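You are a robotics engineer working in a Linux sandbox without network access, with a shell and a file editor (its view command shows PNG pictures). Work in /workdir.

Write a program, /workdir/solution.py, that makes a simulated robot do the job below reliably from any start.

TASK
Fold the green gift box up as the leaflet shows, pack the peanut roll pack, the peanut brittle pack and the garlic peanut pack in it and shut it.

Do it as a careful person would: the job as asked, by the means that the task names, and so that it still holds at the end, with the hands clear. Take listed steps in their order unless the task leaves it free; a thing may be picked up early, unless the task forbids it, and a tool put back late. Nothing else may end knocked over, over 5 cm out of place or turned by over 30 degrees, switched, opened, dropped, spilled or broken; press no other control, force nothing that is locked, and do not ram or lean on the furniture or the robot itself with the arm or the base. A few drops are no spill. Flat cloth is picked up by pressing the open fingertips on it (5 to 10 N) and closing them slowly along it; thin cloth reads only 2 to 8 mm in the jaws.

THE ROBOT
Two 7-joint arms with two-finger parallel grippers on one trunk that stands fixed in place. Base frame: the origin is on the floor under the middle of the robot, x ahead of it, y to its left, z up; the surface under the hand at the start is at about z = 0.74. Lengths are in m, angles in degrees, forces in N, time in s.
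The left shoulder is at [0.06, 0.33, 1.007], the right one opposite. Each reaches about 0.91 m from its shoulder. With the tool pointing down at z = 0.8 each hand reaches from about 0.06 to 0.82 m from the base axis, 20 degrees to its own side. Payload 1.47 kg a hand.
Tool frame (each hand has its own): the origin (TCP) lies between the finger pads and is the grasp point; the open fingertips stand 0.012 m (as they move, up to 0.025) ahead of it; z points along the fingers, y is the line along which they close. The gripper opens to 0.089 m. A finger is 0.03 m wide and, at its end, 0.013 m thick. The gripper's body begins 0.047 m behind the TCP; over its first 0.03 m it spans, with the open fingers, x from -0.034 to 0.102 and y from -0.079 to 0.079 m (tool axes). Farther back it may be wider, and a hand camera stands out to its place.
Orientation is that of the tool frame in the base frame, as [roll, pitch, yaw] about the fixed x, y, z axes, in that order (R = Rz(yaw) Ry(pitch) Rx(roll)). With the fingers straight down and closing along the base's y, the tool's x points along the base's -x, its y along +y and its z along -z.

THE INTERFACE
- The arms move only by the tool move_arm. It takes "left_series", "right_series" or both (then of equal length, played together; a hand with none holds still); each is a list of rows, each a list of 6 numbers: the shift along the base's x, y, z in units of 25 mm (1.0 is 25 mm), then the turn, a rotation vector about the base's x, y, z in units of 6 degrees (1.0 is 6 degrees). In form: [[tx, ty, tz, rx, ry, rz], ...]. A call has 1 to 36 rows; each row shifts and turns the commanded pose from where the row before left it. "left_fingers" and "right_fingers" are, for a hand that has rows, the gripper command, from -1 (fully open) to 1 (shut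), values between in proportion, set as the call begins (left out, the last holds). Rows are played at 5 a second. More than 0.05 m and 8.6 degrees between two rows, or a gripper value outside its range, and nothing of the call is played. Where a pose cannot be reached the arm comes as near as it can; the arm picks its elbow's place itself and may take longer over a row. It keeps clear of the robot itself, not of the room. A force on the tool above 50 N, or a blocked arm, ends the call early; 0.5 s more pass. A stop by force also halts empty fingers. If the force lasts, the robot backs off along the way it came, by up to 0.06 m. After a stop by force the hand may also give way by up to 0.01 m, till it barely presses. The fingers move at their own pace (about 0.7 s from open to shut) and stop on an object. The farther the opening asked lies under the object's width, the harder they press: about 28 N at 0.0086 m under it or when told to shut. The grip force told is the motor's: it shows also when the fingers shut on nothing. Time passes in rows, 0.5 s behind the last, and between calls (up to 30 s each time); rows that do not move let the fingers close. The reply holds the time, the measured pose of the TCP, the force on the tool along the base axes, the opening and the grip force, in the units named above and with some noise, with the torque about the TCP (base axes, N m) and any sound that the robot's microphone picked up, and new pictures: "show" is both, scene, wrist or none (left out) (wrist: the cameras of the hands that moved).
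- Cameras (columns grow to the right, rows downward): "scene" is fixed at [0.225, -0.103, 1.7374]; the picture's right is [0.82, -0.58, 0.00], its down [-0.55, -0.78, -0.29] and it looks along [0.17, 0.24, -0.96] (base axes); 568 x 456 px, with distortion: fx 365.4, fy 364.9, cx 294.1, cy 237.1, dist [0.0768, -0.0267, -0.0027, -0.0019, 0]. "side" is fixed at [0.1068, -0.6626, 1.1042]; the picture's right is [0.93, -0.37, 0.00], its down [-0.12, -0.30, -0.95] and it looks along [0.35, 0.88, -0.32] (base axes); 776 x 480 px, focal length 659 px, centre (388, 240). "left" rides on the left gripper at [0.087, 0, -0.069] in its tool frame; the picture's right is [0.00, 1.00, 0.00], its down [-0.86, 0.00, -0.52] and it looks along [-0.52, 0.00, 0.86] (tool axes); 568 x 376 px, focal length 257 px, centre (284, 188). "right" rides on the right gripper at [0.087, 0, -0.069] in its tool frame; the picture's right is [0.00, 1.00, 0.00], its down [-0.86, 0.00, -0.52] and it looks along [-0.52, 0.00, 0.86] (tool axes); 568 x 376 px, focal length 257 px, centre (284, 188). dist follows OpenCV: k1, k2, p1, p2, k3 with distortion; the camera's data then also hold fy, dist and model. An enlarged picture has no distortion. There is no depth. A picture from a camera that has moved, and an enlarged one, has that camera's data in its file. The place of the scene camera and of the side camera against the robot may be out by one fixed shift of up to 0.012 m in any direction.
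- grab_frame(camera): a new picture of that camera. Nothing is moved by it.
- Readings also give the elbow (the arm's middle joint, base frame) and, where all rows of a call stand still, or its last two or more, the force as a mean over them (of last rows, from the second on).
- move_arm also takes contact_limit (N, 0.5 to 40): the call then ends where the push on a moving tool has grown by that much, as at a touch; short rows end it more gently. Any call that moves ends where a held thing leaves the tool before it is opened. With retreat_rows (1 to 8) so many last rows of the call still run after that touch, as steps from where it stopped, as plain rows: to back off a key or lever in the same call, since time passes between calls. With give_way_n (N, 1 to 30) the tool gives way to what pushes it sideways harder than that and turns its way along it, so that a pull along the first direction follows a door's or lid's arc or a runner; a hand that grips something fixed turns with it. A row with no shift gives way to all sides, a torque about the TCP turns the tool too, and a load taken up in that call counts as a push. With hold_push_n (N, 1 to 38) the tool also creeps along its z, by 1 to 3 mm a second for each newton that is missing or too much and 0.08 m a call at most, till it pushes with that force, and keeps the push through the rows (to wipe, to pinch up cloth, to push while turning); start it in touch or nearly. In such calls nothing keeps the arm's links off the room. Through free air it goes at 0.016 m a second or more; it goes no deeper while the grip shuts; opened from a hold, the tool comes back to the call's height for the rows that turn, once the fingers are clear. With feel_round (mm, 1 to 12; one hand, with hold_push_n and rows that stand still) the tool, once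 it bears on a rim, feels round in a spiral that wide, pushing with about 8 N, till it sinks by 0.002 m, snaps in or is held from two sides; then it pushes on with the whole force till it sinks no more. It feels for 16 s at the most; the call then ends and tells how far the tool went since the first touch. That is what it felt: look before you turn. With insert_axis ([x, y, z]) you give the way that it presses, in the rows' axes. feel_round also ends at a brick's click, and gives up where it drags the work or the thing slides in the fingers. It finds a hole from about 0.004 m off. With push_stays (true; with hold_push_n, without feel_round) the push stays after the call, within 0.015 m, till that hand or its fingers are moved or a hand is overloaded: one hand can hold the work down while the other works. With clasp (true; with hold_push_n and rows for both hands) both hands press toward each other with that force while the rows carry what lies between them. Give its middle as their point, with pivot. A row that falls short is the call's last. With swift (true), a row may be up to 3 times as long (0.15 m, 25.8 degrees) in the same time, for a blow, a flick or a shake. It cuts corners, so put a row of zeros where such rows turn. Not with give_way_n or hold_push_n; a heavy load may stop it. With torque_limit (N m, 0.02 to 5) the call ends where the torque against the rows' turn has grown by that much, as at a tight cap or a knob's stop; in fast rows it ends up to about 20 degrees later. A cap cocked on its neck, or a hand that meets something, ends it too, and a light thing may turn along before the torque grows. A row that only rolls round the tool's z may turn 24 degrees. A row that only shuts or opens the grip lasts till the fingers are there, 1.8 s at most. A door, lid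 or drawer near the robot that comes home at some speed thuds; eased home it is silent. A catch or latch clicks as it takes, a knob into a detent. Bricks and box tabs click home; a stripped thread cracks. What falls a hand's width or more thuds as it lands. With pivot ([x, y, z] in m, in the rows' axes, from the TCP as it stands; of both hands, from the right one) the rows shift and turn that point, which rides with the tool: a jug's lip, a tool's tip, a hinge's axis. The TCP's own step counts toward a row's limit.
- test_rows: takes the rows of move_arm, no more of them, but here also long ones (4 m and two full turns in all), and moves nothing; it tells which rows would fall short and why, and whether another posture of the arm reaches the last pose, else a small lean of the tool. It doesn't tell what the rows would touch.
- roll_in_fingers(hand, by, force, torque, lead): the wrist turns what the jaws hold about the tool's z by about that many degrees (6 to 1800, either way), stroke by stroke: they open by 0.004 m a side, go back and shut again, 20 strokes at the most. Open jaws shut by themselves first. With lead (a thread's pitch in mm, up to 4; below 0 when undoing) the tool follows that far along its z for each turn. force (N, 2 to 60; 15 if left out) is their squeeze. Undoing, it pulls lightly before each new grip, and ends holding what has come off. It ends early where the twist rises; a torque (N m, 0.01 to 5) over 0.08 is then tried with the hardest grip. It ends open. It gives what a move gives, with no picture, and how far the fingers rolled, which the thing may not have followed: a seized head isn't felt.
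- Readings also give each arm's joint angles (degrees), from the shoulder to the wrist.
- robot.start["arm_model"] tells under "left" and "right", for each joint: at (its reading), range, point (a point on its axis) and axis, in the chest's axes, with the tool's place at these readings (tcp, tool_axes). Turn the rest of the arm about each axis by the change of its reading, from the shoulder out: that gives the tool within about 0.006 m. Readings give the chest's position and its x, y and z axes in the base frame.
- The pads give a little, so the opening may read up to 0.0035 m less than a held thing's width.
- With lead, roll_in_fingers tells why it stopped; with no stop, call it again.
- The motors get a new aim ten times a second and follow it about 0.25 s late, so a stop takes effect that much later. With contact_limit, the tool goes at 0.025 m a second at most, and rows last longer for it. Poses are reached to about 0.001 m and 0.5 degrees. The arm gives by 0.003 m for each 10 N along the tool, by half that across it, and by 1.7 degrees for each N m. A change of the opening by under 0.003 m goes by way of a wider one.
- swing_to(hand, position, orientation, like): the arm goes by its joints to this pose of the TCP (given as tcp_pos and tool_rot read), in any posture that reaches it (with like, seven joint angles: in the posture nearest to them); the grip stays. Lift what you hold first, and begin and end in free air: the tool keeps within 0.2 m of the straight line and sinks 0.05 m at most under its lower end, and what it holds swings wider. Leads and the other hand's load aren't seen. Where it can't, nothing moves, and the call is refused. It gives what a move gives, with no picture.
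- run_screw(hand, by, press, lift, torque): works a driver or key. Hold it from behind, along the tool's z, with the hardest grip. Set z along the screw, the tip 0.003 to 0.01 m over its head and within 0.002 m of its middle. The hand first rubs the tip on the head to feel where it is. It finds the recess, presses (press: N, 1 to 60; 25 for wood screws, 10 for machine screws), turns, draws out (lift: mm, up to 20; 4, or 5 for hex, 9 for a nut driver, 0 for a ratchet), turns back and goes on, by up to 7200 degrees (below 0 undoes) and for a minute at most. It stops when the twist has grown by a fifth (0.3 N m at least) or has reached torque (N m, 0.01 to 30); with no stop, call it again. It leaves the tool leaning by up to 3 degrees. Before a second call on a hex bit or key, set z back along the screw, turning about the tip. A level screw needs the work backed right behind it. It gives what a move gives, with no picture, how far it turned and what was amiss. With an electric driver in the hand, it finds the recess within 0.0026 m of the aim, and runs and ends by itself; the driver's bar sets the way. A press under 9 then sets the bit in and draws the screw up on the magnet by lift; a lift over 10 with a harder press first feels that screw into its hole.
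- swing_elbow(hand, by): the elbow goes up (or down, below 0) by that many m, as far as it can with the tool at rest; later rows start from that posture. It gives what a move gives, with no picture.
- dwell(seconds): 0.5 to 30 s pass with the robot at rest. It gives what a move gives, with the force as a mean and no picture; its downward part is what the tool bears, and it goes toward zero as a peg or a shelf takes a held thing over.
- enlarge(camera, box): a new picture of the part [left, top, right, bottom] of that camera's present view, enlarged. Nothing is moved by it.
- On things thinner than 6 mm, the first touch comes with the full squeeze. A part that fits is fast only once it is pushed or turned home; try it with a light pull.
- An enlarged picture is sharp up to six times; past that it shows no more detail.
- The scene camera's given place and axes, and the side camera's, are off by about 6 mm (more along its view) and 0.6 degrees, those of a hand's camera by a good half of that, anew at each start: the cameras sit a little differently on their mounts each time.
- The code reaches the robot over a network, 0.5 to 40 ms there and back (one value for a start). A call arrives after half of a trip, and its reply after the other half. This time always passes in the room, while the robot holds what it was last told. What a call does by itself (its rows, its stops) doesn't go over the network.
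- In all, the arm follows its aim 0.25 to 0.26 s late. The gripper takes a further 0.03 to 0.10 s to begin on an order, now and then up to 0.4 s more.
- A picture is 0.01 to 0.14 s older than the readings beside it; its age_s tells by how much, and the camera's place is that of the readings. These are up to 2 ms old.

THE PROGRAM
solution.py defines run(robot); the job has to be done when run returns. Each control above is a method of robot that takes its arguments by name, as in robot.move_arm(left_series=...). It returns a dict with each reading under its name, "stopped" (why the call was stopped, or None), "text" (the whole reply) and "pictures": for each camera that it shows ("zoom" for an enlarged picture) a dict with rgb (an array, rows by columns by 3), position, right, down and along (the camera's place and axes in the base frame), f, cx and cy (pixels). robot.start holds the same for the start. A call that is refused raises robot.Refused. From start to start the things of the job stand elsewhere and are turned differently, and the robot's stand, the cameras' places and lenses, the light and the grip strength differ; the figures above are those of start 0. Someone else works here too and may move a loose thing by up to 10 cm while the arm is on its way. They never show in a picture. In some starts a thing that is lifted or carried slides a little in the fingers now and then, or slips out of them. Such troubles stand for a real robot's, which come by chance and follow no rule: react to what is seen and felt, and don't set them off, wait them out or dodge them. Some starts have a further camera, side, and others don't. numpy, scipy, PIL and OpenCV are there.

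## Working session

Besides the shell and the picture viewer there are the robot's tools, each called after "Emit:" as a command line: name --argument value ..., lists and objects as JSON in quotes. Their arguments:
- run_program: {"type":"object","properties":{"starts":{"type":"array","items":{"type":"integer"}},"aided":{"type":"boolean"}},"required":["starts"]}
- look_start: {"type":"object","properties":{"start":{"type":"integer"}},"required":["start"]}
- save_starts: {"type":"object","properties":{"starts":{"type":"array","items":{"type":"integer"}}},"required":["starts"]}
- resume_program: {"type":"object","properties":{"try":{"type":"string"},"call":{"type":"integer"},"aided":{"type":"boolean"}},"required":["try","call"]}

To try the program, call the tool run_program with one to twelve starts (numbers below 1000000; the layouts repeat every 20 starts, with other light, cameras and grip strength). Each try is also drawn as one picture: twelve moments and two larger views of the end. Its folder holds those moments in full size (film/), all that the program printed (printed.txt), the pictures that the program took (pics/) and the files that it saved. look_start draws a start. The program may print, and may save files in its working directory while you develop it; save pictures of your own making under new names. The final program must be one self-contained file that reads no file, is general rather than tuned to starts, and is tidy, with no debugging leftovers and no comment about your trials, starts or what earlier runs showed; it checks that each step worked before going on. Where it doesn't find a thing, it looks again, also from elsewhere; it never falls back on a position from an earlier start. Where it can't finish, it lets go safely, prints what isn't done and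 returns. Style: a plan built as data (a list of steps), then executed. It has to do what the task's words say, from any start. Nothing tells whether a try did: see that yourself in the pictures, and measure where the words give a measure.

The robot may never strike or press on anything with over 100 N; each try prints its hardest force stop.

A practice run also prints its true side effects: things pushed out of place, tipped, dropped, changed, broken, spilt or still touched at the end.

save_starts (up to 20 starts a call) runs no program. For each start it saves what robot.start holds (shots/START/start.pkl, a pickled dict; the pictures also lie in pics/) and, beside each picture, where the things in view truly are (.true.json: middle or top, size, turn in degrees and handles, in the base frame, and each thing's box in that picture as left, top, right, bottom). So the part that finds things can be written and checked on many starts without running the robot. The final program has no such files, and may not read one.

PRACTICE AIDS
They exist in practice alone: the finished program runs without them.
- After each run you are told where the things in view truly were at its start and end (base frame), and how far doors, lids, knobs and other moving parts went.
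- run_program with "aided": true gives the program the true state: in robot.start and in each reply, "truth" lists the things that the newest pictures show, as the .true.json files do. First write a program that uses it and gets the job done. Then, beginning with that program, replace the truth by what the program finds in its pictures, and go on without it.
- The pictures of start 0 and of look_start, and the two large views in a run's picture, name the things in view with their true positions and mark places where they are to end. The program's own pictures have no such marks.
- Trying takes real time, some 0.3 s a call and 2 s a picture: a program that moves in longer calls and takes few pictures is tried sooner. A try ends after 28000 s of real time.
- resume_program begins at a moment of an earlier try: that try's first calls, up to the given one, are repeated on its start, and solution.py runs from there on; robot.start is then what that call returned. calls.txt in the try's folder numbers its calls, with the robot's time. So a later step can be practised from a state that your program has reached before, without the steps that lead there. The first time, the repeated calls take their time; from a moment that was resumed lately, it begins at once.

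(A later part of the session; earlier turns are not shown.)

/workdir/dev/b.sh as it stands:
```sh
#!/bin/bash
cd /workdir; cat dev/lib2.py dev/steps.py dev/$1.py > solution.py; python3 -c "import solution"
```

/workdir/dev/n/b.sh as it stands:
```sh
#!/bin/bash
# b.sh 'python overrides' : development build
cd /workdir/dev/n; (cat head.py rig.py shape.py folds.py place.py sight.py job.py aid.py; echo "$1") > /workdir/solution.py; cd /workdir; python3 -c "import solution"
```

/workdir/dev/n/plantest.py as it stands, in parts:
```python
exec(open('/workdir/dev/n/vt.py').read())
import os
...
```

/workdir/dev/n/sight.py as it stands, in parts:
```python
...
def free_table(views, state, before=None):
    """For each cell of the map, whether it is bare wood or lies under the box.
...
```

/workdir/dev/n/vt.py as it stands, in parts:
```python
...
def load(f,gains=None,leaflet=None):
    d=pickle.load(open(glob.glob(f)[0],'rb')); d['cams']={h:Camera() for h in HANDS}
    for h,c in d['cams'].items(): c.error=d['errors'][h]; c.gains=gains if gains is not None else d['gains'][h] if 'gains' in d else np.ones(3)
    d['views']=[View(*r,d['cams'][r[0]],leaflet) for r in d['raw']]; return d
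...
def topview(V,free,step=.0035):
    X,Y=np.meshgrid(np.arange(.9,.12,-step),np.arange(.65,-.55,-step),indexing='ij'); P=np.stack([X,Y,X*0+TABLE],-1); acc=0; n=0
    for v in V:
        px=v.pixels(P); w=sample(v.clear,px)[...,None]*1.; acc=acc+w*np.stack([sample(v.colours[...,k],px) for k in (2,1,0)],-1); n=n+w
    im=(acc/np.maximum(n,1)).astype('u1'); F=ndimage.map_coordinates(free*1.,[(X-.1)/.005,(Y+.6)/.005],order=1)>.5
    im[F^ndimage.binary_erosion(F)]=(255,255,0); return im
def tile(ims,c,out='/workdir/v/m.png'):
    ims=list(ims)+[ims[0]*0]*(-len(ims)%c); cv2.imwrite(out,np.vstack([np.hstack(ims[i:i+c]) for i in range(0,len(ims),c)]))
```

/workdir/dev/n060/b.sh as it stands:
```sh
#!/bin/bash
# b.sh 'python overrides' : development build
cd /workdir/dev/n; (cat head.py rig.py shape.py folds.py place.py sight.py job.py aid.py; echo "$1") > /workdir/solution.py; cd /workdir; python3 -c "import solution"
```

View /workdir/v/m.png

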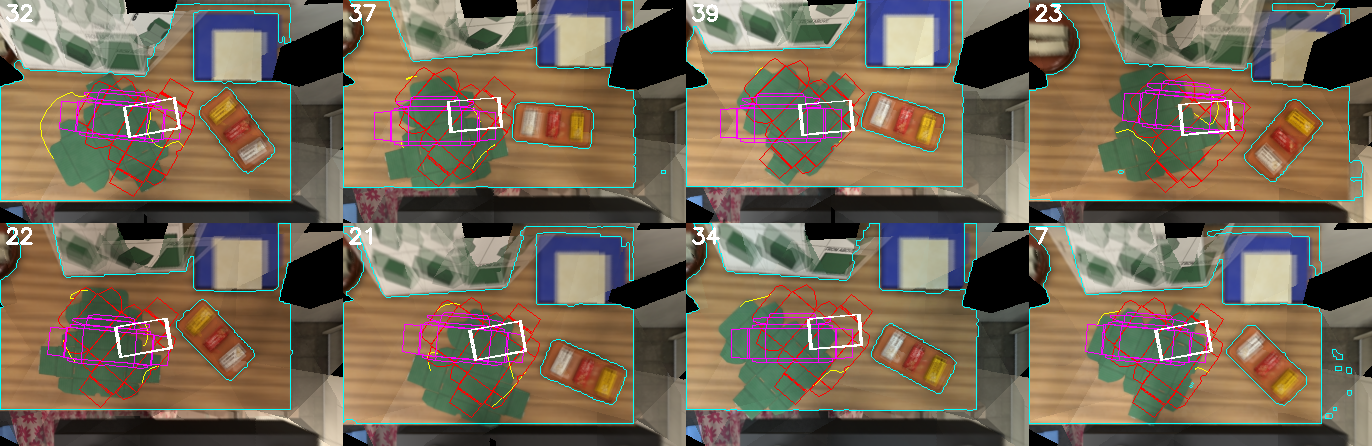

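```bash
cd /workdir/dev/n; cat > /tmp/t.py <<'EOF'
exec(open('/workdir/dev/n/vt.py').read())
ims=[]
for s in (22,20,23,25,32,33,37,39):
    fs=sorted(glob.glob(f'/workdir/runs/060_start{s}/k*.pk2')); d=load(fs[0],np.ones(3)); free=free_table(d['views'],d['seen']); f0=free.copy(); V=d['views']; worst=f0.copy()
    for f in fs[1:]:
        if 'pack_' in f or 'lifted' in f or 'above' in f: continue
        e=load(f); free=free_table(e['views'],e['state'],free); worst&=free
    im=topview(V,free); X,Y=np.meshgrid(np.arange(.9,.12,-.0035),np.arange(.65,-.55,-.0035),indexing='ij')
    M=lambda m: ndimage.map_coordinates(m*1.,[(X-.1)/.005,(Y+.6)/.005],order=0)>.5
    im[M(f0&~worst)]=(0,0,255); im[M(free&~f0)]=(255,0,0); cv2.putText(im,str(s),(5,20),0,.7,(255,255,255),2); ims.append(im)
tile(ims,4)
EOF
time python3 /tmp/t.py
```

```text
real	0m12.575s
user	0m12.177s
sys	0m0.287s
```

View /workdir/v/m.png

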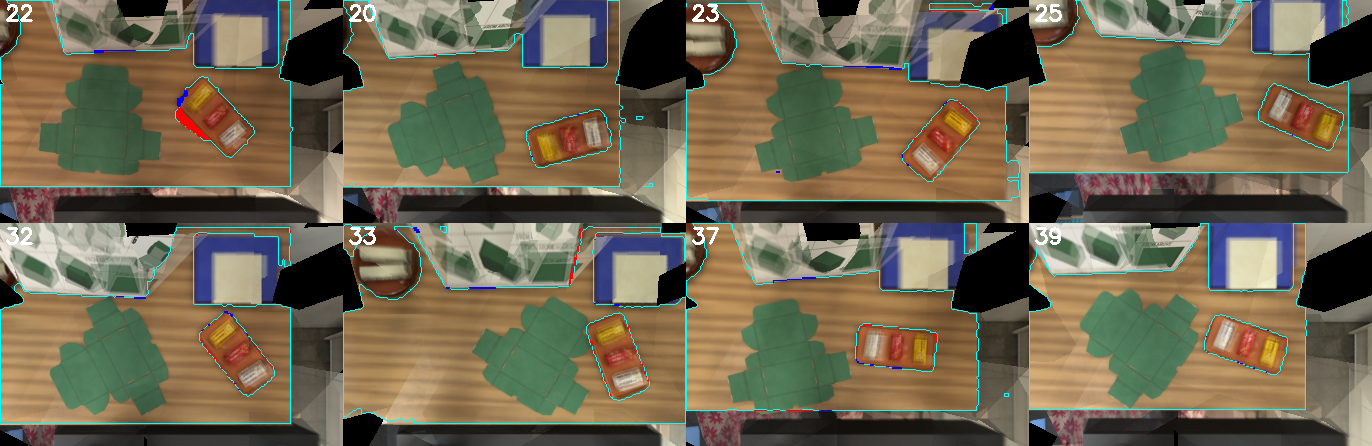

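```bash
cd /workdir/dev/n; ./b.sh "PEEK=('halt',); SYNC=False"; cp -r /workdir/dev/n /workdir/dev/n062
```

```text
(no output)
```

Emit:
run_program --starts '[42,52,53,58,45,40,44,46,47,49,50,51]' --aided true

```text
start 42: the program ran to its end; ended at 1121 s after 524 calls; force stops 0; side effects: none; picture: runs/062_start42/film.png
truly, at the start (base frame, m): green gift box middle [0.407, 0.302, 0.741], turned -94.0 degrees; peanut roll pack middle [0.55, -0.042, 0.754], turned 136.0 degrees; green gift box inside top [0.411, 0.302, 0.742], turned -94.0 degrees; peanut brittle pack middle [0.492, -0.099, 0.754], turned 133.0 degrees; garlic peanut pack middle [0.433, -0.156, 0.754], turned 130.0 degrees; green gift box back wall middle [0.489, 0.296, 0.741], turned to -0.0 degrees (shut 90.0, open 0.0); green gift box right back ear middle [0.478, 0.182, 0.741], turned to 0.0 degrees (shut 90.0, open 0.0); green gift box right outer wall middle [0.397, 0.18, 0.741], turned to -0.0 degrees (shut 90.0, open 0.0); green gift box right wall top middle [0.395, 0.149, 0.741], turned to 0.0 degrees (shut 90.0, open 0.0); green gift box lid middle [0.569, 0.289, 0.741], turned to -0.0 degrees (shut 90.0, open 0.0); green gift box front wall middle [0.325, 0.308, 0.741], turned to 0.0 degrees (shut 90.0, open 0.0); snack tray middle [0.492, -0.099, 0.746], turned 134.0 degrees; green gift box right lid wing middle [0.562, 0.183, 0.741], turned to 0.0 degrees (shut 90.0, open 0.0); green gift box right front ear middle [0.318, 0.194, 0.741], turned to -0.0 degrees (shut 90.0, open 0.0); green gift box right inner wall middle [0.393, 0.119, 0.741], turned to 0.0 degrees (shut 90.0, open 0.0); green gift box left back ear middle [0.496, 0.41, 0.741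], turned to 0.0 degrees (shut 90.0, open 0.0)
truly, at the end (base frame, m): green gift box middle [0.523, 0.151, 0.741], turned -89.0 degrees; peanut roll pack middle [0.522, 0.213, 0.752], turned -179.0 degrees; green gift box inside top [0.527, 0.151, 0.742], turned -89.0 degrees; peanut brittle pack middle [0.527, 0.092, 0.752], turned -179.0 degrees; garlic peanut pack middle [0.521, 0.151, 0.752], turned -178.0 degrees; green gift box left wall top middle [0.522, 0.242, 0.798], turned to 87.6 degrees (shut 90.0, open 0.0); green gift box right wall top middle [0.525, 0.059, 0.798], turned to 84.5 degrees (shut 90.0, open 0.0); green gift box left back ear middle [0.554, 0.242, 0.77], turned to 89.4 degrees (shut 90.0, open 0.0); green gift box left lid wing middle [0.527, 0.235, 0.775], turned to 91.5 degrees (shut 90.0, open 0.0); green gift box lid middle [0.529, 0.151, 0.796], turned to 96.2 degrees (shut 90.0, open 0.0); green gift box right front ear middle [0.492, 0.059, 0.77], turned to 89.4 degrees (shut 90.0, open 0.0); green gift box left outer wall middle [0.522, 0.244, 0.77], turned to 89.5 degrees (shut 90.0, open 0.0); green gift box left inner wall middle [0.522, 0.239, 0.77], turned to 91.7 degrees (shut 90.0, open 0.0); green gift box front wall middle [0.468, 0.15, 0.769], turned to 85.3 degrees (shut 90.0, open 0.0); green gift box tuck flap middle [0.474, 0.15, 0.769], turned to 82.7 degrees (shut 90.0, open 0.0); green gift box right lid wing middle [0.529, 0.066, 0.775], turned to 90.2 degrees (shut 90.0, open 0.0)
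truly, parts that move: green gift box back wall turns from 90 (shut) to 0 (open) degrees: -0 at the start, -0 to 152.2 on the way, 85.6 at the end; green gift box right back ear turns from 90 (shut) to 0 (open) degrees: 0 at the start, -14.9 to 150.2 on the way, 89.4 at the end; green gift box right outer wall turns from 90 (shut) to 0 (open) degrees: -0 at the start, -0.2 to 90.5 on the way, 89.5 at the end; green gift box right wall top turns from 90 (shut) to 0 (open) degrees: 0 at the start, -2.8 to 87.5 on the way, 84.5 at the end; green gift box lid turns from 90 (shut) to 0 (open) degrees: -0 at the start, -54.3 to 96.7 on the way, 96.2 at the end; green gift box front wall turns from 90 (shut) to 0 (open) degrees: 0 at the start, -0.1 to 147.3 on the way, 85.3 at the end; green gift box right lid wing turns from 90 (shut) to 0 (open) degrees: 0 at the start, 0 to 152.8 on the way, 90.2 at the end; green gift box right front ear turns from 90 (shut) to 0 (open) degrees: -0 at the start, -7.7 to 152.3 on the way, 89.4 at the end
Trying to shut the lid: a pose is out of reach.
The box is folded, packed and shut.
END 524 t=1120 real=1884

start 52: the program ran to its end; ended at 1049 s after 471 calls; force stops 0; side effects: none; picture: runs/062_start52/film.png
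truly, at the start (base frame, m): green gift box middle [0.438, 0.211, 0.741], turned 27.0 degrees; peanut roll pack middle [0.51, -0.123, 0.754], turned 129.0 degrees; green gift box inside top [0.436, 0.214, 0.742], turned 27.0 degrees; peanut brittle pack middle [0.445, -0.172, 0.754], turned 126.0 degrees; garlic peanut pack middle [0.38, -0.222, 0.754], turned 123.0 degrees; large pastry sheet middle [0.694, -0.17, 0.756]; snack tray middle [0.445, -0.172, 0.746], turned 127.0 degrees; blue pastry board middle [0.73, -0.17, 0.748], turned -90.0 degrees; green gift box front wall middle [0.476, 0.138, 0.741], turned to 0.0 degrees (shut 90.0, open 0.0); green gift box left outer wall middle [0.33, 0.155, 0.741], turned to -0.0 degrees (shut 90.0, open 0.0); green gift box left front ear middle [0.374, 0.087, 0.741], turned to -0.0 degrees (shut 90.0, open 0.0); green gift box back wall middle [0.4, 0.284, 0.741], turned to -0.0 degrees (shut 90.0, open 0.0); green gift box left wall top middle [0.303, 0.14, 0.741], turned to 0.0 degrees (shut 90.0, open 0.0); green gift box left back ear middle [0.3, 0.229, 0.741], turned to -0.0 degrees (shut 90.0, open 0.0); green gift box right outer wall middle [0.547, 0.267, 0.741], turned to -0.0 degrees (shut 90.0, open 0.0); green gift box right front ear middle [0.577, 0.192, 0.741], turned to -0.0 degrees (shut 90.0, open 0.0)
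truly, at the end (base frame, m): green gift box middle [0.476, 0.108, 0.741], turned -80.0 degrees; peanut roll pack middle [0.47, 0.165, 0.752], turned -169.0 degrees; green gift box inside top [0.48, 0.109, 0.742], turned -80.0 degrees; peanut brittle pack middle [0.487, 0.052, 0.752], turned -167.0 degrees; garlic peanut pack middle [0.47, 0.108, 0.752], turned 10.0 degrees; green gift box left wall top middle [0.459, 0.198, 0.798], turned to 87.8 degrees (shut 90.0, open 0.0); green gift box right wall top middle [0.493, 0.018, 0.798], turned to 85.2 degrees (shut 90.0, open 0.0); green gift box left back ear middle [0.492, 0.204, 0.77], turned to 89.4 degrees (shut 90.0, open 0.0); green gift box lid middle [0.482, 0.109, 0.796], turned to 97.5 degrees (shut 90.0, open 0.0); green gift box left lid wing middle [0.466, 0.192, 0.774], turned to 91.5 degrees (shut 90.0, open 0.0); green gift box front wall middle [0.424, 0.098, 0.769], turned to 90.8 degrees (shut 90.0, open 0.0); green gift box tuck flap middle [0.428, 0.099, 0.768], turned to 81.4 degrees (shut 90.0, open 0.0); green gift box left inner wall middle [0.46, 0.195, 0.77], turned to 91.5 degrees (shut 90.0, open 0.0); green gift box left outer wall middle [0.459, 0.2, 0.77], turned to 89.5 degrees (shut 90.0, open 0.0); gift box leaflet middle [0.748, 0.346, 0.873], turned -93.0 degrees; green gift box right front ear middle [0.463, 0.013, 0.768], turned to 89.5 degrees (shut 90.0, open 0.0)
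truly, parts that move: green gift box front wall turns from 90 (shut) to 0 (open) degrees: 0 at the start, 0 to 149.2 on the way, 90.8 at the end; green gift box left outer wall turns from 90 (shut) to 0 (open) degrees: -0 at the start, -0.2 to 92.8 on the way, 89.5 at the end; green gift box left front ear turns from 90 (shut) to 0 (open) degrees: -0 at the start, -10.2 to 148.7 on the way, 89.5 at the end; green gift box back wall turns from 90 (shut) to 0 (open) degrees: -0 at the start, -0.1 to 151.6 on the way, 84.7 at the end; green gift box left wall top turns from 90 (shut) to 0 (open) degrees: 0 at the start, -3 to 89.4 on the way, 87.8 at the end; green gift box left back ear turns from 90 (shut) to 0 (open) degrees: -0 at the start, -13.8 to 155.2 on the way, 89.4 at the end; green gift box right outer wall turns from 90 (shut) to 0 (open) degrees: -0 at the start, -1.3 to 90.5 on the way, 89.6 at the end; green gift box right front ear turns from 90 (shut) to 0 (open) degrees: -0 at the start, -10.2 to 153.5 on the way, 89.5 at the end
The box is folded, packed and shut.
END 471 t=1049 real=1765

start 53: the program ran to its end; ended at 1242 s after 578 calls; force stops 0; side effects: none; picture: runs/062_start53/film.png
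truly, at the start (base frame, m): green gift box middle [0.382, -0.005, 0.741], turned -121.0 degrees; peanut roll pack middle [0.512, -0.275, 0.755], turned 113.0 degrees; green gift box inside top [0.385, -0.007, 0.742], turned -121.0 degrees; peanut brittle pack middle [0.435, -0.304, 0.755], turned 110.0 degrees; garlic peanut pack middle [0.358, -0.333, 0.755], turned 107.0 degrees; green gift box left back ear middle [0.51, 0.051, 0.741], turned to -0.0 degrees (shut 90.0, open 0.0); green gift box left outer wall middle [0.445, 0.099, 0.741], turned to 0.0 degrees (shut 90.0, open 0.0); green gift box left wall top middle [0.461, 0.126, 0.741], turned to 0.0 degrees (shut 90.0, open 0.0); green gift box back wall middle [0.452, -0.048, 0.741], turned to 0.0 degrees (shut 90.0, open 0.0); green gift box left inner wall middle [0.477, 0.151, 0.741], turned to 0.0 degrees (shut 90.0, open 0.0); green gift box left front ear middle [0.373, 0.135, 0.741], turned to 0.0 degrees (shut 90.0, open 0.0); green gift box left lid wing middle [0.577, 0.0, 0.741], turned to -0.0 degrees (shut 90.0, open 0.0); green gift box front wall middle [0.312, 0.038, 0.741], turned to 0.0 degrees (shut 90.0, open 0.0); green gift box lid middle [0.521, -0.09, 0.741], turned to -0.1 degrees (shut 90.0, open 0.0); green gift box right back ear middle [0.391, -0.144, 0.741], turned to -0.0 degrees (shut 90.0, open 0.0); green gift box right outer wall middle [0.318, -0.109, 0.741], turned to -0.0 degrees (shut 90.0, open 0.0)
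truly, at the end (base frame, m): green gift box middle [0.606, 0.048, 0.741], turned -73.0 degrees; peanut roll pack middle [0.581, 0.098, 0.752], turned -163.0 degrees; green gift box inside top [0.61, 0.049, 0.742], turned -73.0 degrees; peanut brittle pack middle [0.615, -0.009, 0.752], turned 17.0 degrees; garlic peanut pack middle [0.6, 0.045, 0.752], turned 17.0 degrees; green gift box left lid wing middle [0.578, 0.128, 0.809], turned to 91.4 degrees (shut 90.0, open 0.0); green gift box tuck flap middle [0.548, 0.031, 0.849], turned to 46.5 degrees (shut 90.0, open 0.0); green gift box lid middle [0.614, 0.051, 0.826], turned to 55.9 degrees (shut 90.0, open 0.0); green gift box left wall top middle [0.58, 0.136, 0.798], turned to 86.3 degrees (shut 90.0, open 0.0); green gift box left inner wall middle [0.581, 0.133, 0.77], turned to 92.9 degrees (shut 90.0, open 0.0); green gift box left outer wall middle [0.579, 0.138, 0.77], turned to 89.5 degrees (shut 90.0, open 0.0); green gift box left back ear middle [0.608, 0.144, 0.767], turned to 89.5 degrees (shut 90.0, open 0.0); green gift box left front ear middle [0.552, 0.127, 0.767], turned to 89.5 degrees (shut 90.0, open 0.0); gift box leaflet middle [0.776, 0.058, 0.873], turned -86.0 degrees; green gift box back wall middle [0.657, 0.063, 0.77], turned to 91.3 degrees (shut 90.0, open 0.0); green gift box right lid wing middle [0.626, -0.034, 0.809], turned to 91.2 degrees (shut 90.0, open 0.0)
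truly, parts that move: green gift box left back ear turns from 90 (shut) to 0 (open) degrees: -0 at the start, -11.1 to 156 on the way, 89.5 at the end; green gift box left outer wall turns from 90 (shut) to 0 (open) degrees: 0 at the start, -0.1 to 92.9 on the way, 89.5 at the end; green gift box left wall top turns from 90 (shut) to 0 (open) degrees: 0 at the start, -2.9 to 88.1 on the way, 86.3 at the end; green gift box back wall turns from 90 (shut) to 0 (open) degrees: 0 at the start, -0.2 to 149.3 on the way, 91.3 at the end; green gift box left inner wall turns from 90 (shut) to 0 (open) degrees: 0 at the start, 0 to 138.8 on the way, 92.9 at the end; green gift box left front ear turns from 90 (shut) to 0 (open) degrees: 0 at the start, -11.6 to 150.1 on the way, 89.5 at the end; green gift box left lid wing turns from 90 (shut) to 0 (open) degrees: -0 at the start, -0.5 to 155 on the way, 91.4 at the end; green gift box front wall turns from 90 (shut) to 0 (open) degrees: 0 at the start, 0 to 150.3 on the way, 91.3 at the end
Trying to fold the tuck flap: a pose is out of reach.
Trying to fold the tuck flap: stopped in row 6 (left hand): the arm was blocked (hand on something outside); the commanded pose is now the measured one.
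Lifting the hands to look: stopped in row 4 (left hand): the arm was blocked (hand on something outside); the commanded pose is now the measured one.
Trying to fold the tuck flap: stopped in row 5 (left hand): the arm was blocked (hand on something outside); the commanded pose is now the measured one.
Stopped: I could not fold the tuck flap. Not done: shut the lid.
END 578 t=1242 real=2069

start 58: the program ran to its end; ended at 1082 s after 480 calls; force stops 0; side effects: none; picture: runs/062_start58/film.png
truly, at the start (base frame, m): green gift box middle [0.442, 0.178, 0.741], turned -114.0 degrees; peanut roll pack middle [0.439, -0.123, 0.754], turned -101.0 degrees; green gift box inside top [0.446, 0.177, 0.742], turned -114.0 degrees; peanut brittle pack middle [0.519, -0.142, 0.754], turned -104.0 degrees; garlic peanut pack middle [0.599, -0.161, 0.754], turned -107.0 degrees; snack tray middle [0.519, -0.142, 0.746], turned -103.0 degrees; green gift box right inner wall middle [0.369, 0.01, 0.741], turned to 0.0 degrees (shut 90.0, open 0.0); green gift box right back ear middle [0.47, 0.041, 0.741], turned to 0.0 degrees (shut 90.0, open 0.0); green gift box right wall top middle [0.381, 0.038, 0.741], turned to 0.0 degrees (shut 90.0, open 0.0); green gift box right lid wing middle [0.551, 0.015, 0.741], turned to 0.0 degrees (shut 90.0, open 0.0); green gift box front wall middle [0.367, 0.211, 0.741], turned to 0.0 degrees (shut 90.0, open 0.0); green gift box right outer wall middle [0.394, 0.066, 0.741], turned to -0.0 degrees (shut 90.0, open 0.0); green gift box back wall middle [0.518, 0.145, 0.741], turned to -0.0 degrees (shut 90.0, open 0.0); green gift box right front ear middle [0.323, 0.105, 0.741], turned to -0.0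 degrees (shut 90.0, open 0.0); green gift box left outer wall middle [0.491, 0.29, 0.741], turned to -0.0 degrees (shut 90.0, open 0.0); green gift box left front ear middle [0.414, 0.315, 0.741], turned to -0.0 degrees (shut 90.0, open 0.0)
truly, at the end (base frame, m): green gift box middle [0.491, 0.079, 0.741], turned -82.0 degrees; peanut roll pack middle [0.485, 0.135, 0.752], turned 5.0 degrees; green gift box inside top [0.495, 0.08, 0.742], turned -82.0 degrees; peanut brittle pack middle [0.503, 0.019, 0.752], turned 13.0 degrees; garlic peanut pack middle [0.487, 0.076, 0.752], turned 8.0 degrees; green gift box left wall top middle [0.479, 0.17, 0.798], turned to 89.0 degrees (shut 90.0, open 0.0); green gift box right wall top middle [0.503, -0.011, 0.798], turned to 86.7 degrees (shut 90.0, open 0.0); green gift box left back ear middle [0.51, 0.174, 0.769], turned to 89.4 degrees (shut 90.0, open 0.0); green gift box lid middle [0.495, 0.08, 0.796], turned to 95.6 degrees (shut 90.0, open 0.0); green gift box left lid wing middle [0.483, 0.164, 0.775], turned to 89.8 degrees (shut 90.0, open 0.0); green gift box front wall middle [0.438, 0.072, 0.769], turned to 89.2 degrees (shut 90.0, open 0.0); green gift box left outer wall middle [0.478, 0.172, 0.77], turned to 89.5 degrees (shut 90.0, open 0.0); green gift box left inner wall middle [0.479, 0.167, 0.77], turned to 90.2 degrees (shut 90.0, open 0.0); green gift box tuck flap middle [0.442, 0.073, 0.768], turned to 83.5 degrees (shut 90.0, open 0.0); green gift box right front ear middle [0.473, -0.015, 0.768], turned to 89.5 degrees (shut 90.0, open 0.0); green gift box right lid wing middle [0.506, -0.005, 0.775], turned to 88.1 degrees (shut 90.0, open 0.0)
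truly, parts that move: green gift box right inner wall turns from 90 (shut) to 0 (open) degrees: 0 at the start, 0 to 136 on the way, 93.4 at the end; green gift box right back ear turns from 90 (shut) to 0 (open) degrees: 0 at the start, -13.7 to 151 on the way, 89.5 at the end; green gift box right wall top turns from 90 (shut) to 0 (open) degrees: 0 at the start, -2.8 to 89.3 on the way, 86.7 at the end; green gift box right lid wing turns from 90 (shut) to 0 (open) degrees: 0 at the start, 0 to 147.2 on the way, 88.1 at the end; green gift box front wall turns from 90 (shut) to 0 (open) degrees: 0 at the start, 0 to 147.8 on the way, 89.2 at the end; green gift box right outer wall turns from 90 (shut) to 0 (open) degrees: -0 at the start, -0.3 to 90.5 on the way, 89.6 at the end; green gift box back wall turns from 90 (shut) to 0 (open) degrees: -0 at the start, -0.1 to 150 on the way, 86.6 at the end; green gift box right front ear turns from 90 (shut) to 0 (open) degrees: -0 at the start, -8.2 to 155.7 on the way, 89.5 at the end
The box is folded, packed and shut.
END 480 t=1082 real=1818

start 45: the program ran to its end; ended at 1042 s after 477 calls; force stops 0; side effects: none; picture: runs/062_start45/film.png
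truly, at the start (base frame, m): green gift box middle [0.468, 0.118, 0.741], turned -73.0 degrees; peanut roll pack middle [0.458, -0.369, 0.754], turned -22.0 degrees; green gift box inside top [0.472, 0.119, 0.742], turned -73.0 degrees; peanut brittle pack middle [0.491, -0.294, 0.754], turned -25.0 degrees; garlic peanut pack middle [0.524, -0.219, 0.754], turned -28.0 degrees; snack tray middle [0.491, -0.294, 0.746], turned -24.0 degrees; green gift box front wall middle [0.39, 0.095, 0.741], turned to 0.0 degrees (shut 90.0, open 0.0); green gift box left outer wall middle [0.433, 0.235, 0.741], turned to -0.0 degrees (shut 90.0, open 0.0); green gift box back wall middle [0.547, 0.142, 0.741], turned to -0.0 degrees (shut 90.0, open 0.0); green gift box left front ear middle [0.358, 0.205, 0.741], turned to -0.0 degrees (shut 90.0, open 0.0); green gift box left wall top middle [0.424, 0.265, 0.741], turned to 0.0 degrees (shut 90.0, open 0.0); green gift box left back ear middle [0.512, 0.251, 0.741], turned to 0.0 degrees (shut 90.0, open 0.0); large pastry sheet middle [0.794, -0.27, 0.756]; green gift box right outer wall middle [0.503, 0.001, 0.741], turned to -0.0 degrees (shut 90.0, open 0.0); green gift box right front ear middle [0.423, -0.014, 0.741], turned to -0.0 degrees (shut 90.0, open 0.0); green gift box left inner wall middle [0.416, 0.294, 0.741], turned to 0.0 degrees (shut 90.0, open 0.0)
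truly, at the end (base frame, m): green gift box middle [0.464, 0.051, 0.741], turned -83.0 degrees; peanut roll pack middle [0.45, 0.108, 0.752], turned -173.0 degrees; green gift box inside top [0.468, 0.052, 0.742], turned -83.0 degrees; peanut brittle pack middle [0.468, -0.006, 0.752], turned 8.0 degrees; garlic peanut pack middle [0.46, 0.05, 0.752], turned 6.0 degrees; green gift box left wall top middle [0.453, 0.142, 0.798], turned to 86.1 degrees (shut 90.0, open 0.0); green gift box right wall top middle [0.475, -0.039, 0.798], turned to 84.5 degrees (shut 90.0, open 0.0); green gift box left back ear middle [0.485, 0.146, 0.769], turned to 89.4 degrees (shut 90.0, open 0.0); green gift box left lid wing middle [0.458, 0.135, 0.775], turned to 93.9 degrees (shut 90.0, open 0.0); green gift box lid middle [0.469, 0.052, 0.796], turned to 96.3 degrees (shut 90.0, open 0.0); green gift box left inner wall middle [0.453, 0.139, 0.77], turned to 93.2 degrees (shut 90.0, open 0.0); green gift box left outer wall middle [0.453, 0.144, 0.77], turned to 89.5 degrees (shut 90.0, open 0.0); green gift box front wall middle [0.409, 0.044, 0.769], turned to 85.3 degrees (shut 90.0, open 0.0); green gift box right front ear middle [0.443, -0.043, 0.77], turned to 89.4 degrees (shut 90.0, open 0.0); green gift box tuck flap middle [0.415, 0.045, 0.768], turned to 82.6 degrees (shut 90.0, open 0.0); green gift box back wall middle [0.519, 0.058, 0.77], turned to 85.9 degrees (shut 90.0, open 0.0)
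truly, parts that move: green gift box front wall turns from 90 (shut) to 0 (open) degrees: 0 at the start, 0 to 148.8 on the way, 85.3 at the end; green gift box left outer wall turns from 90 (shut) to 0 (open) degrees: -0 at the start, -0.1 to 93.1 on the way, 89.5 at the end; green gift box back wall turns from 90 (shut) to 0 (open) degrees: -0 at the start, -0.1 to 148.7 on the way, 85.9 at the end; green gift box left front ear turns from 90 (shut) to 0 (open) degrees: -0 at the start, -9.4 to 150.1 on the way, 89.4 at the end; green gift box left wall top turns from 90 (shut) to 0 (open) degrees: 0 at the start, -2.9 to 87.7 on the way, 86.1 at the end; green gift box left back ear turns from 90 (shut) to 0 (open) degrees: 0 at the start, -10 to 152.2 on the way, 89.4 at the end; green gift box right outer wall turns from 90 (shut) to 0 (open) degrees: -0 at the start, -0.2 to 90.9 on the way, 89.5 at the end; green gift box right front ear turns from 90 (shut) to 0 (open) degrees: -0 at the start, -9.4 to 166.6 on the way, 89.4 at the end
The box is folded, packed and shut.
END 477 t=1042 real=1764

start 40: the program ran to its end; ended at 392 s after 214 calls; force stops 3, the hardest at 50 N; side effects: none; picture: runs/062_start40/film.png
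truly, at the start (base frame, m): green gift box middle [0.473, 0.224, 0.741], turned 19.0 degrees; peanut roll pack middle [0.395, -0.055, 0.754], turned -162.0 degrees; green gift box inside top [0.472, 0.228, 0.742], turned 19.0 degrees; peanut brittle pack middle [0.417, -0.134, 0.754], turned -165.0 degrees; garlic peanut pack middle [0.439, -0.213, 0.754], turned -168.0 degrees; snack tray middle [0.417, -0.134, 0.746], turned -164.0 degrees; green gift box left outer wall middle [0.358, 0.184, 0.741], turned to -0.0 degrees (shut 90.0, open 0.0); green gift box left front ear middle [0.392, 0.11, 0.741], turned to -0.0 degrees (shut 90.0, open 0.0); green gift box front wall middle [0.5, 0.147, 0.741], turned to 0.0 degrees (shut 90.0, open 0.0); green gift box left wall top middle [0.329, 0.173, 0.741], turned to 0.0 degrees (shut 90.0, open 0.0); green gift box left back ear middle [0.338, 0.262, 0.741], turned to 0.0 degrees (shut 90.0, open 0.0); green gift box back wall middle [0.446, 0.301, 0.741], turned to -0.0 degrees (shut 90.0, open 0.0); green gift box left inner wall middle [0.3, 0.163, 0.741], turned to 0.0 degrees (shut 90.0, open 0.0); green gift box right outer wall middle [0.588, 0.265, 0.741], turned to -0.0 degrees (shut 90.0, open 0.0); green gift box right front ear middle [0.608, 0.186, 0.741], turned to -0.0 degrees (shut 90.0, open 0.0); green gift box left lid wing middle [0.318, 0.344, 0.741], turned to 0.0 degrees (shut 90.0, open 0.0)
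truly, at the end (base frame, m): green gift box middle [0.493, 0.531, 0.741], turned 16.0 degrees; peanut roll pack middle [0.395, -0.055, 0.754], turned -162.0 degrees; green gift box inside top [0.491, 0.535, 0.742], turned 16.0 degrees; peanut brittle pack middle [0.417, -0.134, 0.754], turned -165.0 degrees; garlic peanut pack middle [0.439, -0.213, 0.754], turned -168.0 degrees; green gift box front wall middle [0.509, 0.472, 0.768], turned to 73.9 degrees (shut 90.0, open 0.0); green gift box right front ear middle [0.619, 0.504, 0.767], turned to 0.1 degrees (shut 90.0, open 0.0); green gift box left front ear middle [0.399, 0.441, 0.767], turned to 0.0 degrees (shut 90.0, open 0.0); gift box leaflet middle [0.81, 0.287, 0.873], turned -86.0 degrees; green gift box right outer wall middle [0.61, 0.564, 0.741], turned to 0.2 degrees (shut 90.0, open 0.0); green gift box left outer wall middle [0.375, 0.498, 0.742], turned to 0.8 degrees (shut 90.0, open 0.0); green gift box right wall top middle [0.64, 0.573, 0.741], turned to 0.4 degrees (shut 90.0, open 0.0); green gift box left wall top middle [0.346, 0.49, 0.742], turned to 0.2 degrees (shut 90.0, open 0.0); green gift box right inner wall middle [0.669, 0.581, 0.742], turned to 0.4 degrees (shut 90.0, open 0.0); green gift box back wall middle [0.47, 0.61, 0.741], turned to -0.3 degrees (shut 90.0, open 0.0); green gift box left inner wall middle [0.316, 0.481, 0.743], turned to 0.3 degrees (shut 90.0, open 0.0)
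truly, parts that move: green gift box left outer wall turns from 90 (shut) to 0 (open) degrees: -0 at the start, -0.1 to 0.8 on the way, 0.8 at the end; green gift box left front ear turns from 90 (shut) to 0 (open) degrees: -0 at the start, -7.3 to -0 on the way, 0 at the end; green gift box front wall turns from 90 (shut) to 0 (open) degrees: 0 at the start, 0 to 147 on the way, 73.9 at the end; green gift box left wall top turns from 90 (shut) to 0 (open) degrees: 0 at the start, 0 to 0.2 on the way, 0.2 at the end; green gift box left back ear turns from 90 (shut) to 0 (open) degrees: 0 at the start, 0 to 0.2 on the way, 0.1 at the end; green gift box back wall turns from 90 (shut) to 0 (open) degrees: -0 at the start, -0.9 to 1 on the way, -0.3 at the end; green gift box left inner wall turns from 90 (shut) to 0 (open) degrees: 0 at the start, 0 to 0.3 on the way, 0.3 at the end; green gift box right outer wall turns from 90 (shut) to 0 (open) degrees: -0 at the start, -0.1 to 0.8 on the way, 0.2 at the end
Trying to move the box to a handy place for the long walls: stopped in row 7 (left hand): the force on the tool passed its limit at 50 N (the readings are from after the stop); the commanded pose is now the measured one.
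Trying to move the box to a handy place for the long walls: stopped in row 7 (left hand): the force on the tool passed its limit at 50 N (the readings are from after the stop); the commanded pose is now the measured one.
Trying to move the box to a handy place for the long walls: stopped in row 4 (left hand): the force on the tool passed its limit at 50 N (the readings are from after the stop); the commanded pose is now the measured one.
Trying to move the box to a handy place for the long walls: stopped in row 5 (left hand): the arm was blocked (arm near the other arm); the commanded pose is now the measured one.
Trying to raise the back wall: a pose is out of reach.
Trying to raise the back wall: a pose is out of reach.
Trying to raise the back wall: a pose is out of reach.
Trying to raise the back wall: a pose is out of reach.
Stopped: I could not raise the back wall. Not done: raise the back wall; crease the back wall; fold the left ears in; fold the right ears in; raise the left outer wall; raise the right outer wall; roll the right inner wall over till its tabs click; roll the left inner wall over till its tabs click; put the roll pack in the box; put the brittle pack in the box; put the garlic pack in the box; fold the right lid wing; fold the left lid wing; fold the tuck flap; shut the lid.
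END 214 t=392 real=649

start 44: the program ran to its end; ended at 1090 s after 503 calls; force stops 0; side effects: none; picture: runs/062_start44/film.png
truly, at the start (base frame, m): green gift box middle [0.463, 0.094, 0.741], turned -110.0 degrees; peanut roll pack middle [0.532, -0.246, 0.754], turned 95.0 degrees; green gift box inside top [0.467, 0.092, 0.742], turned -110.0 degrees; peanut brittle pack middle [0.45, -0.25, 0.754], turned 92.0 degrees; garlic peanut pack middle [0.368, -0.255, 0.754], turned 89.0 degrees; green gift box front wall middle [0.386, 0.122, 0.741], turned to 0.0 degrees (shut 90.0, open 0.0); green gift box back wall middle [0.54, 0.065, 0.741], turned to -0.0 degrees (shut 90.0, open 0.0); green gift box right outer wall middle [0.421, -0.021, 0.741], turned to -0.0 degrees (shut 90.0, open 0.0); green gift box left outer wall middle [0.505, 0.208, 0.741], turned to -0.0 degrees (shut 90.0, open 0.0); green gift box right front ear middle [0.348, 0.014, 0.741], turned to -0.0 degrees (shut 90.0, open 0.0); green gift box right back ear middle [0.499, -0.041, 0.741], turned to 0.0 degrees (shut 90.0, open 0.0); green gift box left front ear middle [0.426, 0.228, 0.741], turned to -0.0 degrees (shut 90.0, open 0.0); green gift box right wall top middle [0.41, -0.05, 0.741], turned to 0.0 degrees (shut 90.0, open 0.0); green gift box left back ear middle [0.577, 0.173, 0.741], turned to 0.0 degrees (shut 90.0, open 0.0); green gift box left wall top middle [0.515, 0.237, 0.741], turned to 0.0 degrees (shut 90.0, open 0.0); green gift box lid middle [0.616, 0.038, 0.741], turned to -0.0 degrees (shut 90.0, open 0.0)
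truly, at the end (base frame, m): green gift box middle [0.47, 0.05, 0.741], turned -85.0 degrees; peanut roll pack middle [0.467, 0.11, 0.752], turned -174.0 degrees; green gift box inside top [0.474, 0.05, 0.742], turned -85.0 degrees; peanut brittle pack middle [0.474, -0.007, 0.752], turned -175.0 degrees; garlic peanut pack middle [0.47, 0.051, 0.752], turned -175.0 degrees; green gift box left wall top middle [0.461, 0.141, 0.798], turned to 86.3 degrees (shut 90.0, open 0.0); green gift box right wall top middle [0.478, -0.041, 0.798], turned to 86.1 degrees (shut 90.0, open 0.0); green gift box left back ear middle [0.493, 0.144, 0.77], turned to 89.4 degrees (shut 90.0, open 0.0); green gift box lid middle [0.476, 0.051, 0.796], turned to 97.1 degrees (shut 90.0, open 0.0); green gift box left lid wing middle [0.467, 0.136, 0.774], turned to 89.0 degrees (shut 90.0, open 0.0); green gift box front wall middle [0.414, 0.045, 0.769], turned to 85.5 degrees (shut 90.0, open 0.0); green gift box right front ear middle [0.446, -0.044, 0.77], turned to 89.4 degrees (shut 90.0, open 0.0); green gift box left inner wall middle [0.461, 0.138, 0.77], turned to 93.0 degrees (shut 90.0, open 0.0); green gift box left outer wall middle [0.461, 0.143, 0.77], turned to 89.5 degrees (shut 90.0, open 0.0); green gift box tuck flap middle [0.421, 0.045, 0.768], turned to 81.8 degrees (shut 90.0, open 0.0); green gift box right lid wing middle [0.483, -0.034, 0.774], turned to 90.8 degrees (shut 90.0, open 0.0)
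truly, parts that move: green gift box front wall turns from 90 (shut) to 0 (open) degrees: 0 at the start, 0 to 149.3 on the way, 85.5 at the end; green gift box back wall turns from 90 (shut) to 0 (open) degrees: -0 at the start, -0.1 to 149.4 on the way, 85.1 at the end; green gift box right outer wall turns from 90 (shut) to 0 (open) degrees: -0 at the start, -0.4 to 90.5 on the way, 89.5 at the end; green gift box left outer wall turns from 90 (shut) to 0 (open) degrees: -0 at the start, -0.1 to 92.6 on the way, 89.5 at the end; green gift box right front ear turns from 90 (shut) to 0 (open) degrees: -0 at the start, -9.8 to 151.9 on the way, 89.4 at the end; green gift box right back ear turns from 90 (shut) to 0 (open) degrees: 0 at the start, -11.1 to 155.9 on the way, 89.4 at the end; green gift box left front ear turns from 90 (shut) to 0 (open) degrees: -0 at the start, -9.8 to 148.5 on the way, 89.4 at the end; green gift box right wall top turns from 90 (shut) to 0 (open) degrees: 0 at the start, -3.2 to 88.7 on the way, 86.1 at the end
Trying to put the garlic pack in the box: the garlic pack is not between the fingers.
The box is folded, packed and shut.
END 503 t=1090 real=1841

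start 46: the program ran to its end; ended at 1050 s after 482 calls; force stops 0; side effects: none; picture: runs/062_start46/film.png
truly, at the start (base frame, m): green gift box middle [0.429, 0.165, 0.741], turned -49.0 degrees; peanut roll pack middle [0.375, -0.108, 0.754], turned -148.0 degrees; green gift box inside top [0.432, 0.167, 0.742], turned -49.0 degrees; peanut brittle pack middle [0.415, -0.179, 0.754], turned -151.0 degrees; garlic peanut pack middle [0.456, -0.25, 0.754], turned -154.0 degrees; green gift box back wall middle [0.491, 0.219, 0.741], turned to -0.0 degrees (shut 90.0, open 0.0); green gift box front wall middle [0.368, 0.111, 0.741], turned to 0.0 degrees (shut 90.0, open 0.0); green gift box left outer wall middle [0.349, 0.256, 0.741], turned to -0.0 degrees (shut 90.0, open 0.0); snack tray middle [0.415, -0.179, 0.746], turned -150.0 degrees; green gift box left back ear middle [0.414, 0.303, 0.741], turned to 0.0 degrees (shut 90.0, open 0.0); green gift box left front ear middle [0.293, 0.198, 0.741], turned to -0.0 degrees (shut 90.0, open 0.0); green gift box left wall top middle [0.328, 0.279, 0.741], turned to 0.0 degrees (shut 90.0, open 0.0); green gift box right outer wall middle [0.51, 0.073, 0.741], turned to -0.0 degrees (shut 90.0, open 0.0); green gift box right back ear middle [0.565, 0.131, 0.741], turned to 0.0 degrees (shut 90.0, open 0.0); green gift box lid middle [0.552, 0.272, 0.741], turned to -0.0 degrees (shut 90.0, open 0.0); green gift box left inner wall middle [0.309, 0.302, 0.741], turned to 0.0 degrees (shut 90.0, open 0.0)
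truly, at the end (base frame, m): green gift box middle [0.484, 0.072, 0.741], turned -84.0 degrees; peanut roll pack middle [0.474, 0.13, 0.752], turned 6.0 degrees; green gift box inside top [0.488, 0.072, 0.742], turned -84.0 degrees; peanut brittle pack middle [0.492, 0.015, 0.752], turned 6.0 degrees; garlic peanut pack middle [0.477, 0.073, 0.752], turned 5.0 degrees; green gift box left wall top middle [0.475, 0.162, 0.798], turned to 86.7 degrees (shut 90.0, open 0.0); green gift box right wall top middle [0.492, -0.019, 0.798], turned to 84.9 degrees (shut 90.0, open 0.0); green gift box left back ear middle [0.506, 0.165, 0.769], turned to 89.5 degrees (shut 90.0, open 0.0); green gift box lid middle [0.487, 0.072, 0.796], turned to 94.5 degrees (shut 90.0, open 0.0); green gift box left lid wing middle [0.478, 0.156, 0.775], turned to 91.3 degrees (shut 90.0, open 0.0); green gift box left inner wall middle [0.475, 0.16, 0.77], turned to 92.6 degrees (shut 90.0, open 0.0); green gift box left outer wall middle [0.475, 0.165, 0.77], turned to 89.5 degrees (shut 90.0, open 0.0); green gift box front wall middle [0.431, 0.067, 0.769], turned to 90.5 degrees (shut 90.0, open 0.0); green gift box tuck flap middle [0.434, 0.067, 0.768], turned to 84.7 degrees (shut 90.0, open 0.0); green gift box right front ear middle [0.463, -0.022, 0.768], turned to 89.5 degrees (shut 90.0, open 0.0); green gift box right lid wing middle [0.494, -0.012, 0.775], turned to 91.5 degrees (shut 90.0, open 0.0)
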